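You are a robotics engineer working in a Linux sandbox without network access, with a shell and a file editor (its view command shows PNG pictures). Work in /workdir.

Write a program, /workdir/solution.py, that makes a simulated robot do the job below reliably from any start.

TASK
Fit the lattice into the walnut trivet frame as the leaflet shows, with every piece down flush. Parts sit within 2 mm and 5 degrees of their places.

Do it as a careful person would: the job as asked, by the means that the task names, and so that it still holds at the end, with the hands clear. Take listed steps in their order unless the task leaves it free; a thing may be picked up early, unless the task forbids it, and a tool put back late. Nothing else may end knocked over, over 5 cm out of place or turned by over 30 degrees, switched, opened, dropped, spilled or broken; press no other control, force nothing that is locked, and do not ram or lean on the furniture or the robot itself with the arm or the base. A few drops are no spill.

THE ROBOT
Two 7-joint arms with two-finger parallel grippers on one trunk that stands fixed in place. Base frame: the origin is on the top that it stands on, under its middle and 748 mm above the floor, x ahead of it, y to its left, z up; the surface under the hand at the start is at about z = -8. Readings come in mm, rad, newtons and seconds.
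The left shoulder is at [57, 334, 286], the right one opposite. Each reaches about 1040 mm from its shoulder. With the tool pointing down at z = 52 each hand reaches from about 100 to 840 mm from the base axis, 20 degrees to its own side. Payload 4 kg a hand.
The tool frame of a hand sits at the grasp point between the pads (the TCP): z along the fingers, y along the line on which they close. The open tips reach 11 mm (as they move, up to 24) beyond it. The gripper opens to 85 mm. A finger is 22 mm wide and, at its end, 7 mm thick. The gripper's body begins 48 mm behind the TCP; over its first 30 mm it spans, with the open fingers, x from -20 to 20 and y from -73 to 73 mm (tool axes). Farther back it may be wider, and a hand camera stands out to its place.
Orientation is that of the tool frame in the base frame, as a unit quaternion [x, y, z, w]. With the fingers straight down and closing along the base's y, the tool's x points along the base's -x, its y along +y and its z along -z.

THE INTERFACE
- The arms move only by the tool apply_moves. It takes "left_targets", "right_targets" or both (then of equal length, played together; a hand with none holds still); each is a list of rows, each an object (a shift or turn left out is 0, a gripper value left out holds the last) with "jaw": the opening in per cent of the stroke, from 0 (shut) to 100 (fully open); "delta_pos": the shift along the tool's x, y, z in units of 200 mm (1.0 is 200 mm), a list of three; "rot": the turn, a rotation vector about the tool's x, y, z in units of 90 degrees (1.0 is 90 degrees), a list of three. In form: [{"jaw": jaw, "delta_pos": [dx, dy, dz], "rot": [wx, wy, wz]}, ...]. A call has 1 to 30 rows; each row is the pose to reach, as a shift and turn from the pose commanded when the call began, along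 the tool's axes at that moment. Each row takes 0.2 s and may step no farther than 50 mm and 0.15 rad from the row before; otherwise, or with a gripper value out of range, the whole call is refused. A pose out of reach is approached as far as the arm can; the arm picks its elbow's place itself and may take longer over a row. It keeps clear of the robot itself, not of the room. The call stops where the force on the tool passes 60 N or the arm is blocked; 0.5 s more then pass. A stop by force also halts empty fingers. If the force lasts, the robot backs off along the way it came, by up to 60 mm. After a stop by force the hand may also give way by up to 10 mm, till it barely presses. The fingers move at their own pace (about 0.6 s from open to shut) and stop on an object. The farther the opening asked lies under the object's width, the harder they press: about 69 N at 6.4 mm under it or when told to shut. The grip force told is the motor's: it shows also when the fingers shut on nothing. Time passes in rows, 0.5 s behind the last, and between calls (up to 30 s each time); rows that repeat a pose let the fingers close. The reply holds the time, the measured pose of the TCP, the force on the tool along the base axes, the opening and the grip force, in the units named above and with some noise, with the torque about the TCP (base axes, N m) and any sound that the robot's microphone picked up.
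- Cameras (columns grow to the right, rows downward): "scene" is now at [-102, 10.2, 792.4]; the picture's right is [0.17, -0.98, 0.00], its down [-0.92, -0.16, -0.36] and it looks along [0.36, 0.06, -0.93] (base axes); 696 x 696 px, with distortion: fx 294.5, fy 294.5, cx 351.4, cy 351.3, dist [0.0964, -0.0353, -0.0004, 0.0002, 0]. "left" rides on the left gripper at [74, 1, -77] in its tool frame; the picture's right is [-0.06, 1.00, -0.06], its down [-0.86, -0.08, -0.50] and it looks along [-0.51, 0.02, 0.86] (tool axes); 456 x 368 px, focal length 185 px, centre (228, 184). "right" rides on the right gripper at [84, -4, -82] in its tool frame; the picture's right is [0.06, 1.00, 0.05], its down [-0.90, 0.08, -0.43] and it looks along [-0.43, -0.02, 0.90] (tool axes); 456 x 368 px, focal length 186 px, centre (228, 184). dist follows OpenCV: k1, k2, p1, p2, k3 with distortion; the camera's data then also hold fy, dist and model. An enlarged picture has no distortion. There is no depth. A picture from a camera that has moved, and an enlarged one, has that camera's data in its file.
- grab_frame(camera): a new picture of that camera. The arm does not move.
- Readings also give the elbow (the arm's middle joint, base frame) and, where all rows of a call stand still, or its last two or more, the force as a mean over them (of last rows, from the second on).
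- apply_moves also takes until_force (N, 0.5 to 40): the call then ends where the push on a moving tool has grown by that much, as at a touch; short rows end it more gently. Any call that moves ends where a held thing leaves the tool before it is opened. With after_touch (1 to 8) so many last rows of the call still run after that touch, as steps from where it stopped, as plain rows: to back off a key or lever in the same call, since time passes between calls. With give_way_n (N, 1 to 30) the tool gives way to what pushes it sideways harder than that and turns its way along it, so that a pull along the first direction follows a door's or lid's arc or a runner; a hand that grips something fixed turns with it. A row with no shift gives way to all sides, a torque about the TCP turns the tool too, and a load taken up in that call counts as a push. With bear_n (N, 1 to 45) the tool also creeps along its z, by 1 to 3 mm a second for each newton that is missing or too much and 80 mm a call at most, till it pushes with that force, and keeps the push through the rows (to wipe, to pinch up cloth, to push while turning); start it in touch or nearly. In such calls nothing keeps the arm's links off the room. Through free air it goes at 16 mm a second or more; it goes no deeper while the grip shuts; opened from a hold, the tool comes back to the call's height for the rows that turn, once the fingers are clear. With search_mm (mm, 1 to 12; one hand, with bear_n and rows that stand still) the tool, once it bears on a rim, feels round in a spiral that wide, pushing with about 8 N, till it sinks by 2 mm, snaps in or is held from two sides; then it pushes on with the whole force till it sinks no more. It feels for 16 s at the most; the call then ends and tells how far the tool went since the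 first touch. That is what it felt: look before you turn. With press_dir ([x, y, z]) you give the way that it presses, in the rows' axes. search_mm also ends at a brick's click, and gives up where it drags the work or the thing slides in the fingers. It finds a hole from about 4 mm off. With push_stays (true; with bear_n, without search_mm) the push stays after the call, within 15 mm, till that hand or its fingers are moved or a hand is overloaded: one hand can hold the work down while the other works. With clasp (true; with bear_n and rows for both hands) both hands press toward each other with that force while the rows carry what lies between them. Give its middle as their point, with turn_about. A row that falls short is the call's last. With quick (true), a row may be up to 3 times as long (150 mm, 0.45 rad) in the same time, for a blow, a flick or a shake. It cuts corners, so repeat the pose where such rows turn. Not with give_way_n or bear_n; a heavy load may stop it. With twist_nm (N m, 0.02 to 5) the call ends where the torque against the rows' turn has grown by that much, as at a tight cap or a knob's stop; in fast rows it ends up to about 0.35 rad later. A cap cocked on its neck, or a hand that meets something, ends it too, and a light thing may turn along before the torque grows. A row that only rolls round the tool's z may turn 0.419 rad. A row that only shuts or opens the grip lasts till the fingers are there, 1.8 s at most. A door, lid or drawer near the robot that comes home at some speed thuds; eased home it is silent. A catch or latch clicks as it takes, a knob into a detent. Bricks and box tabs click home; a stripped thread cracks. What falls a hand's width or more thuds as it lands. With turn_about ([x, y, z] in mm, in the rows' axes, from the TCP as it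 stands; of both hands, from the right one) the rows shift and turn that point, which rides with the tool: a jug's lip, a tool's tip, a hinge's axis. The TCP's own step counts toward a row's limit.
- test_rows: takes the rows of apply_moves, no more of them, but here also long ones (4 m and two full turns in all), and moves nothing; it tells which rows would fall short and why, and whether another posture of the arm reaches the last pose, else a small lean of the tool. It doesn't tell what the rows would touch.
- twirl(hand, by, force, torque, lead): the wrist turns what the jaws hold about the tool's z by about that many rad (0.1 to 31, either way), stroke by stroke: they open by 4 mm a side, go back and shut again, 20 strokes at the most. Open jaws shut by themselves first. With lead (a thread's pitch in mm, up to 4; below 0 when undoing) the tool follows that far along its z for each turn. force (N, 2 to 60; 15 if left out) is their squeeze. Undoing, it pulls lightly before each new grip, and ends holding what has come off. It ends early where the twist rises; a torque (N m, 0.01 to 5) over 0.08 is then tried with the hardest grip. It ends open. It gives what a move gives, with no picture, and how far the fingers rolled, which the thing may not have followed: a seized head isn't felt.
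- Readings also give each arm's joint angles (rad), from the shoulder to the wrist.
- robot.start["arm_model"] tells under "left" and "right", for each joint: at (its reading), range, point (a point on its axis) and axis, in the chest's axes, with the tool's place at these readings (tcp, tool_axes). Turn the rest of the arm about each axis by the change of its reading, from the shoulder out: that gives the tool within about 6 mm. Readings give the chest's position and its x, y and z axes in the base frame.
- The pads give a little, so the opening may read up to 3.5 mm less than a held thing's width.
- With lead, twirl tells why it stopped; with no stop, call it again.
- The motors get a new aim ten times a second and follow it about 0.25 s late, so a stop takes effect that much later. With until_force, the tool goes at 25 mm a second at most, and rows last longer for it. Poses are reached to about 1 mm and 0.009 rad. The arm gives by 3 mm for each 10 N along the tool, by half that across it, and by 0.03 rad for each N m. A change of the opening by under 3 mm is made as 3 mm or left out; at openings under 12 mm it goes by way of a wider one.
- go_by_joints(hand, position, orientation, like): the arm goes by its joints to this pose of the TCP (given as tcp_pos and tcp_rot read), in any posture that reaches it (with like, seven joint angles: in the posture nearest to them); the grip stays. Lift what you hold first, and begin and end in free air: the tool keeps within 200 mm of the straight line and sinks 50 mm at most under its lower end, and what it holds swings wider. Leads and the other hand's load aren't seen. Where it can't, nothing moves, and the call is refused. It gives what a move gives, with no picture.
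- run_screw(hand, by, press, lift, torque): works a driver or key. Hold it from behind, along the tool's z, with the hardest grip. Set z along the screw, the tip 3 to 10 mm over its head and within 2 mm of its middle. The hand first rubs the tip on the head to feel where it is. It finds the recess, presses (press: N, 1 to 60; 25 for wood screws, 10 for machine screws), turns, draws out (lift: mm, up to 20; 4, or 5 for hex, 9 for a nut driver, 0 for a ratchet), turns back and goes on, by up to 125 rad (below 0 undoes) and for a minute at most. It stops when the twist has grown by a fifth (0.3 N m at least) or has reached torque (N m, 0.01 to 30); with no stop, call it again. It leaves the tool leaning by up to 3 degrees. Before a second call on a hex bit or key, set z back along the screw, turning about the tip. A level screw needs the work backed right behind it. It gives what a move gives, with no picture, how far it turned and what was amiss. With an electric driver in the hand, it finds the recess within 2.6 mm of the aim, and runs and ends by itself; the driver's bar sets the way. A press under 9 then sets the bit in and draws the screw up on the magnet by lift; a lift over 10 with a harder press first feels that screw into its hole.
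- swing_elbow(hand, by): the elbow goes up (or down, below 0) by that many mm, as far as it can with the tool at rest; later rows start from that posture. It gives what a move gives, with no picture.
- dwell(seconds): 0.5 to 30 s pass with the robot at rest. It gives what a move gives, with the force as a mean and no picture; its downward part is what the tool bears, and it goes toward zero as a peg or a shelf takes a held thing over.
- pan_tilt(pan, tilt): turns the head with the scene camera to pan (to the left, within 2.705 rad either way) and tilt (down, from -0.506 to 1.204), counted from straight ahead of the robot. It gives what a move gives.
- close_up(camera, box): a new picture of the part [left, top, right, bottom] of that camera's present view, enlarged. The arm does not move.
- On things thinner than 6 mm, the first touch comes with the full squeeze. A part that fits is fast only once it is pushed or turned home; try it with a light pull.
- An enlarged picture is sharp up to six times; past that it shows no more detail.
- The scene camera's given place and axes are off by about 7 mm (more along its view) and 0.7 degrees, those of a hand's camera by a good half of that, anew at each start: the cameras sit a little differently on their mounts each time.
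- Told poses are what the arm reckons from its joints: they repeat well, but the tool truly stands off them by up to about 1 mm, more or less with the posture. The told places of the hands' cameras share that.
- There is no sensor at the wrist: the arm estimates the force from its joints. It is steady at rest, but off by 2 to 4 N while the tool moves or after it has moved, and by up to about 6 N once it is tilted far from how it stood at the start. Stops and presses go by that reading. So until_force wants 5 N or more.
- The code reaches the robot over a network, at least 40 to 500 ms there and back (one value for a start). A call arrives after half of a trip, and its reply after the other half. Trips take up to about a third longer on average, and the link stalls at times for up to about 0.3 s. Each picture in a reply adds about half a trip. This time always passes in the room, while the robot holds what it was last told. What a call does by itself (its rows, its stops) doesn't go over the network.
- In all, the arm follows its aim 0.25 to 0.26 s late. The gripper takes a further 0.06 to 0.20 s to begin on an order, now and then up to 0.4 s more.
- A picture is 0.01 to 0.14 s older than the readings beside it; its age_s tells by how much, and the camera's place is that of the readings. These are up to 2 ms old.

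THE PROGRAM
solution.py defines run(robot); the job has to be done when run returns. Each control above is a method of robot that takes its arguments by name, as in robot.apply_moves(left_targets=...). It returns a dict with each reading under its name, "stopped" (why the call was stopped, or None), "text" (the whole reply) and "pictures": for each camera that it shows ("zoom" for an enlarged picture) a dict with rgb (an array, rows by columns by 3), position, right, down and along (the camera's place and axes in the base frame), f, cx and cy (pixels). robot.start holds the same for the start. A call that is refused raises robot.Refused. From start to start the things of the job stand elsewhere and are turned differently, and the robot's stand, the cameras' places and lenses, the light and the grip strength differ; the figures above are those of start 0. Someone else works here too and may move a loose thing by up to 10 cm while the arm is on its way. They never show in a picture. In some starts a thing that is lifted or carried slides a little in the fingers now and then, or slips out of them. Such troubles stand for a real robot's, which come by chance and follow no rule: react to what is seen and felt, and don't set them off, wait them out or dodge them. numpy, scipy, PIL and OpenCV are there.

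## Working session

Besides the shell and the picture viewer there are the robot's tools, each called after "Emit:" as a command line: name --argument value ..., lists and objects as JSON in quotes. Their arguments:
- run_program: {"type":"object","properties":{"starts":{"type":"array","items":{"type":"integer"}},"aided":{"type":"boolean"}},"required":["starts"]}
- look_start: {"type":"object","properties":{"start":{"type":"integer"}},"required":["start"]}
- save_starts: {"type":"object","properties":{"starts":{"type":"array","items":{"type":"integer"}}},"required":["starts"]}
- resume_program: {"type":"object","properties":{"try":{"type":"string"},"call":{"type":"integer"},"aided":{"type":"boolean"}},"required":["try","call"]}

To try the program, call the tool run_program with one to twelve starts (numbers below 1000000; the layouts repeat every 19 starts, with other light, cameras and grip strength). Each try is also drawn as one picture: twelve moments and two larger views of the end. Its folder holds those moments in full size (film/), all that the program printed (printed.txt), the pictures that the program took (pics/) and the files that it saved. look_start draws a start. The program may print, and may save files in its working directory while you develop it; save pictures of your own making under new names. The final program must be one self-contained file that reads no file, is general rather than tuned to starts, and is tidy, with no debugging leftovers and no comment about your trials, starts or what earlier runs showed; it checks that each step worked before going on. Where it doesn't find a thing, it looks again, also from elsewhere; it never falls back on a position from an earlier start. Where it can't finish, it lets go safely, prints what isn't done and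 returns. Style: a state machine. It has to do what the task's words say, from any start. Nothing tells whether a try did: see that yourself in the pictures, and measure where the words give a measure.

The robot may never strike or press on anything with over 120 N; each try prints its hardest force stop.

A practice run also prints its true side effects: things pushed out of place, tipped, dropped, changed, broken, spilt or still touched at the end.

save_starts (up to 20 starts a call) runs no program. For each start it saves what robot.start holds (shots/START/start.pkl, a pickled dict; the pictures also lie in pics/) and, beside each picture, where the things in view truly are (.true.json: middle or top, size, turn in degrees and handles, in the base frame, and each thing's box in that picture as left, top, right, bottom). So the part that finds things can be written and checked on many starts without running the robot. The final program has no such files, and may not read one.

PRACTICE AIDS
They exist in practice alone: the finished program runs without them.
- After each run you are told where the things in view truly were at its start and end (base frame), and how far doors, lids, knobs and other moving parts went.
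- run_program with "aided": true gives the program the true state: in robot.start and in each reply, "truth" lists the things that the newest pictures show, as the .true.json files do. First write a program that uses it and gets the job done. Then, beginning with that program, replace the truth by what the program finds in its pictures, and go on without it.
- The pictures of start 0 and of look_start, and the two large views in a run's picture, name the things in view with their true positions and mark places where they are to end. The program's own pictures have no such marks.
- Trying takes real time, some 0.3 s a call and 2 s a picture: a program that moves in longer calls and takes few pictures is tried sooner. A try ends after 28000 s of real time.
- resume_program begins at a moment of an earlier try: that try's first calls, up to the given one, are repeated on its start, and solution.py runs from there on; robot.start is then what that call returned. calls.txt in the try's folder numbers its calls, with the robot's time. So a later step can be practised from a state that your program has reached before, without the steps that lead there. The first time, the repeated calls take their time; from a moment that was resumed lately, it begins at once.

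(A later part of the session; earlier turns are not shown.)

View /tmp/final_checks.png

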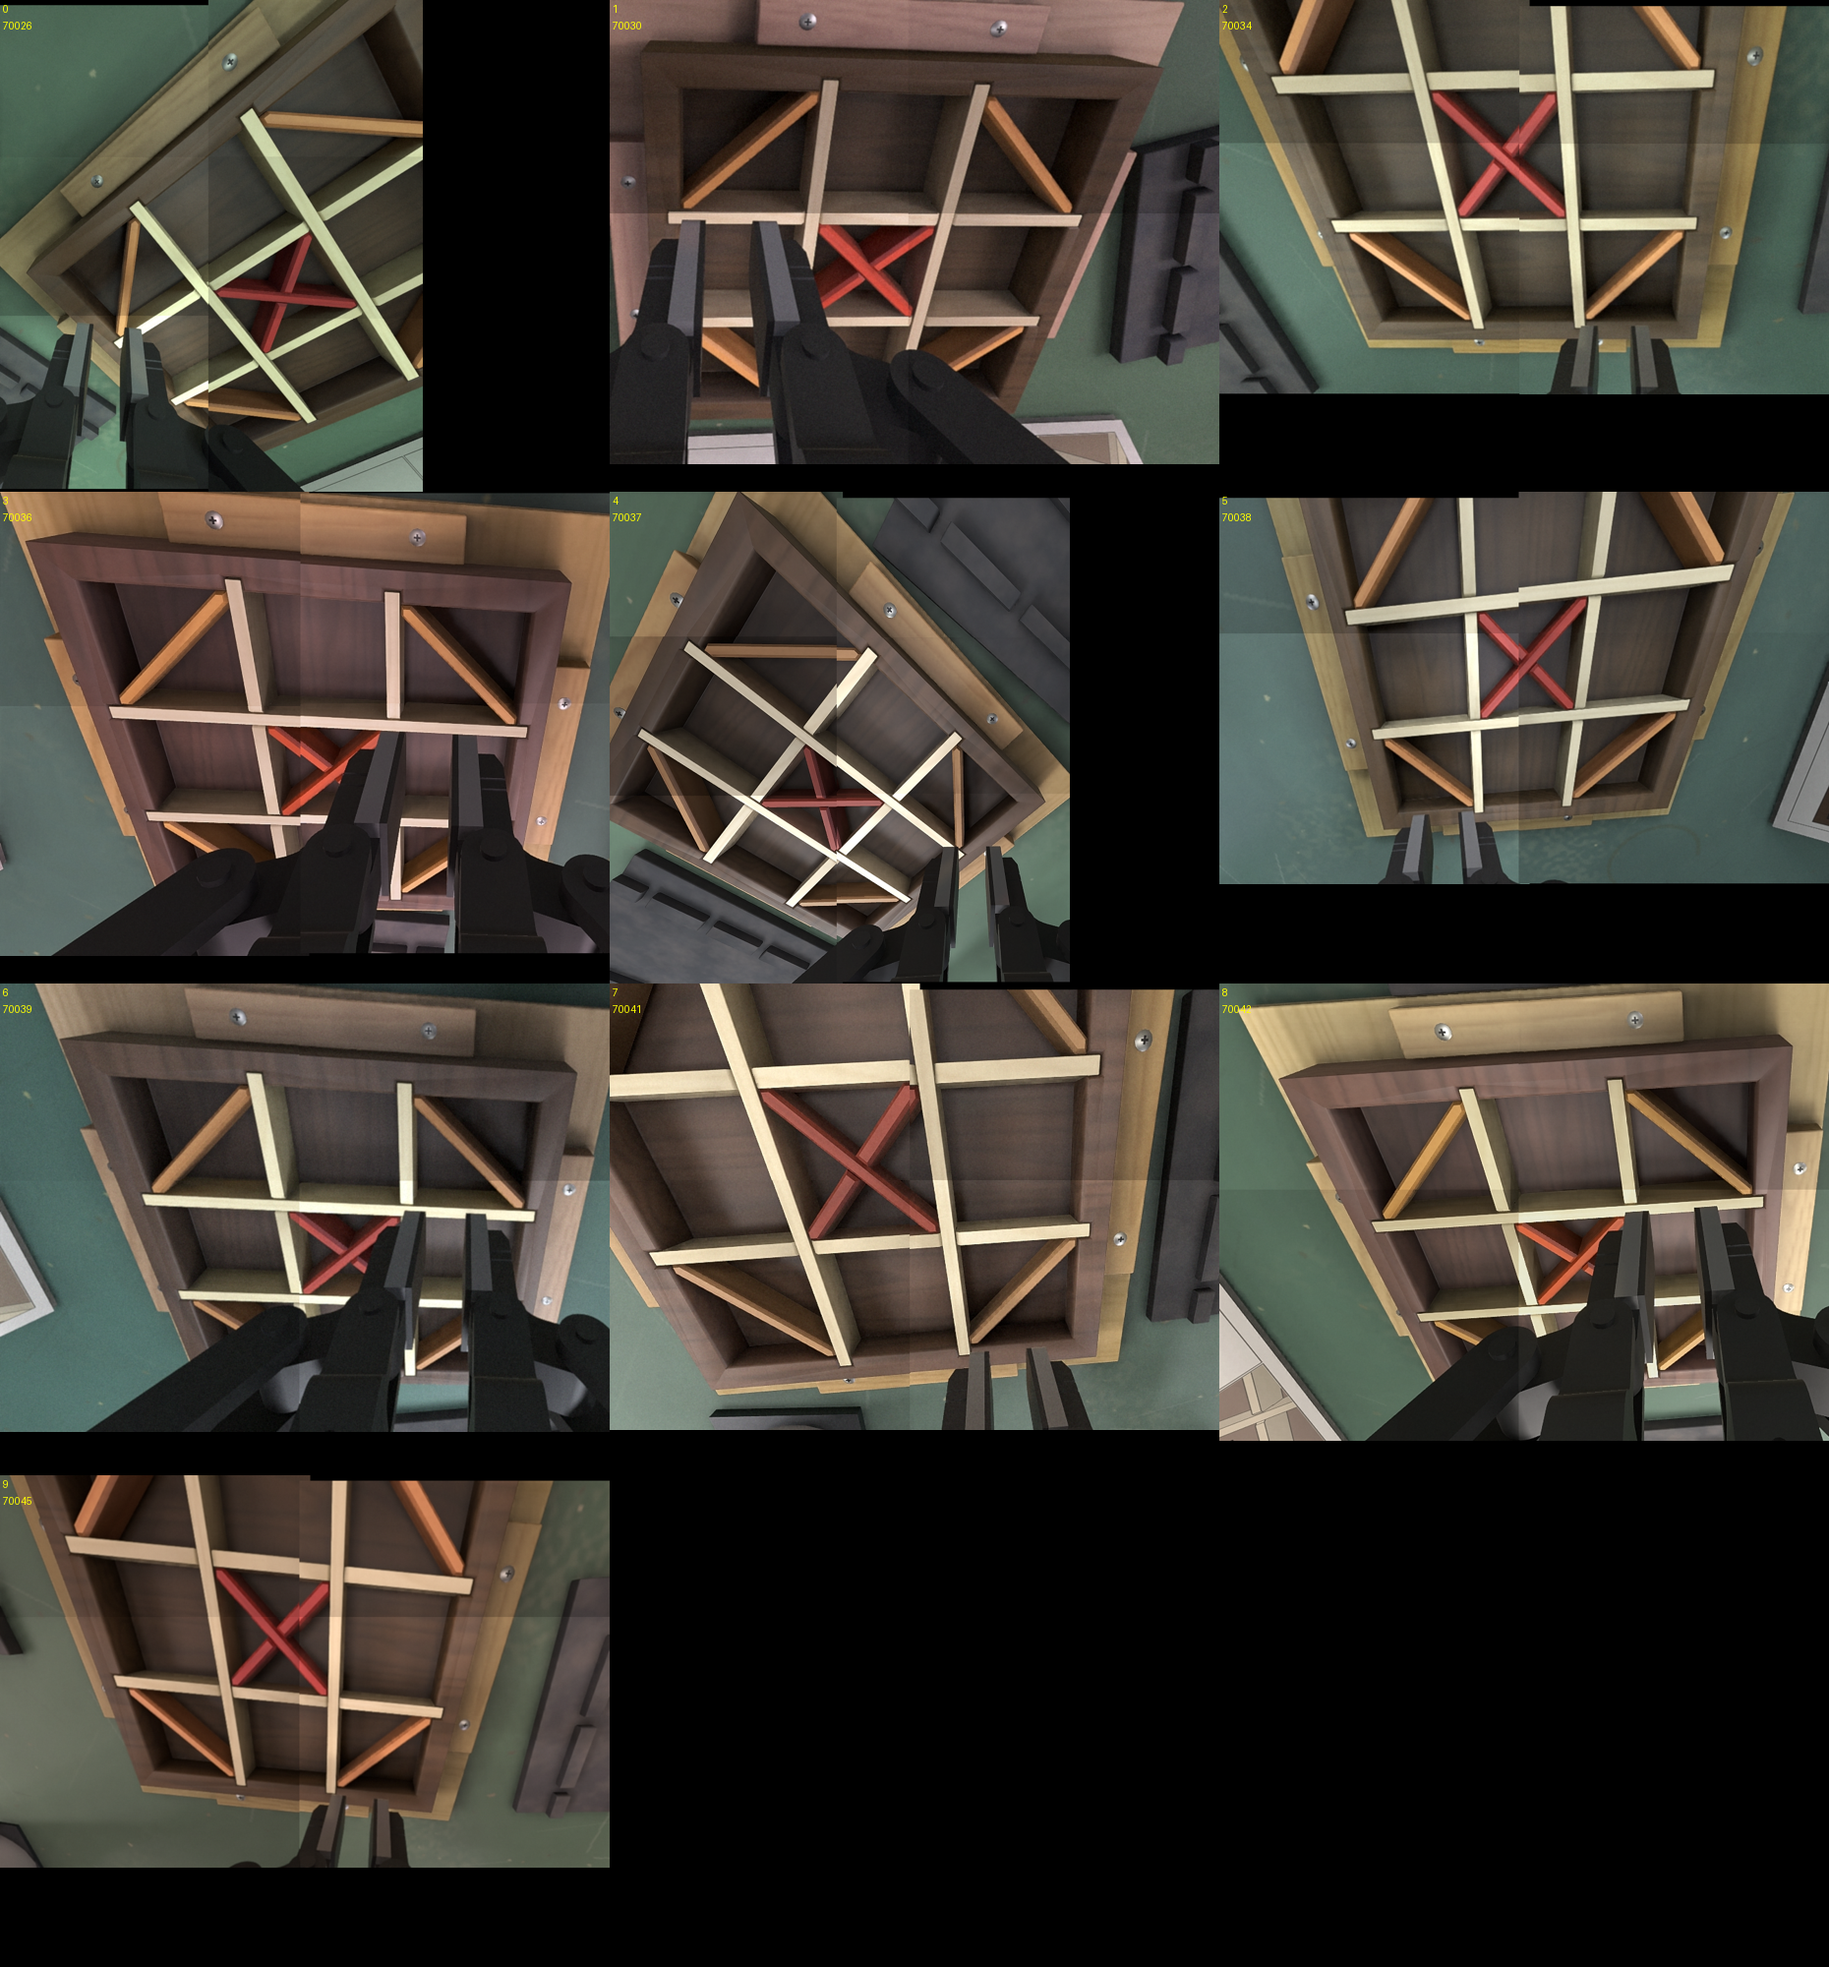

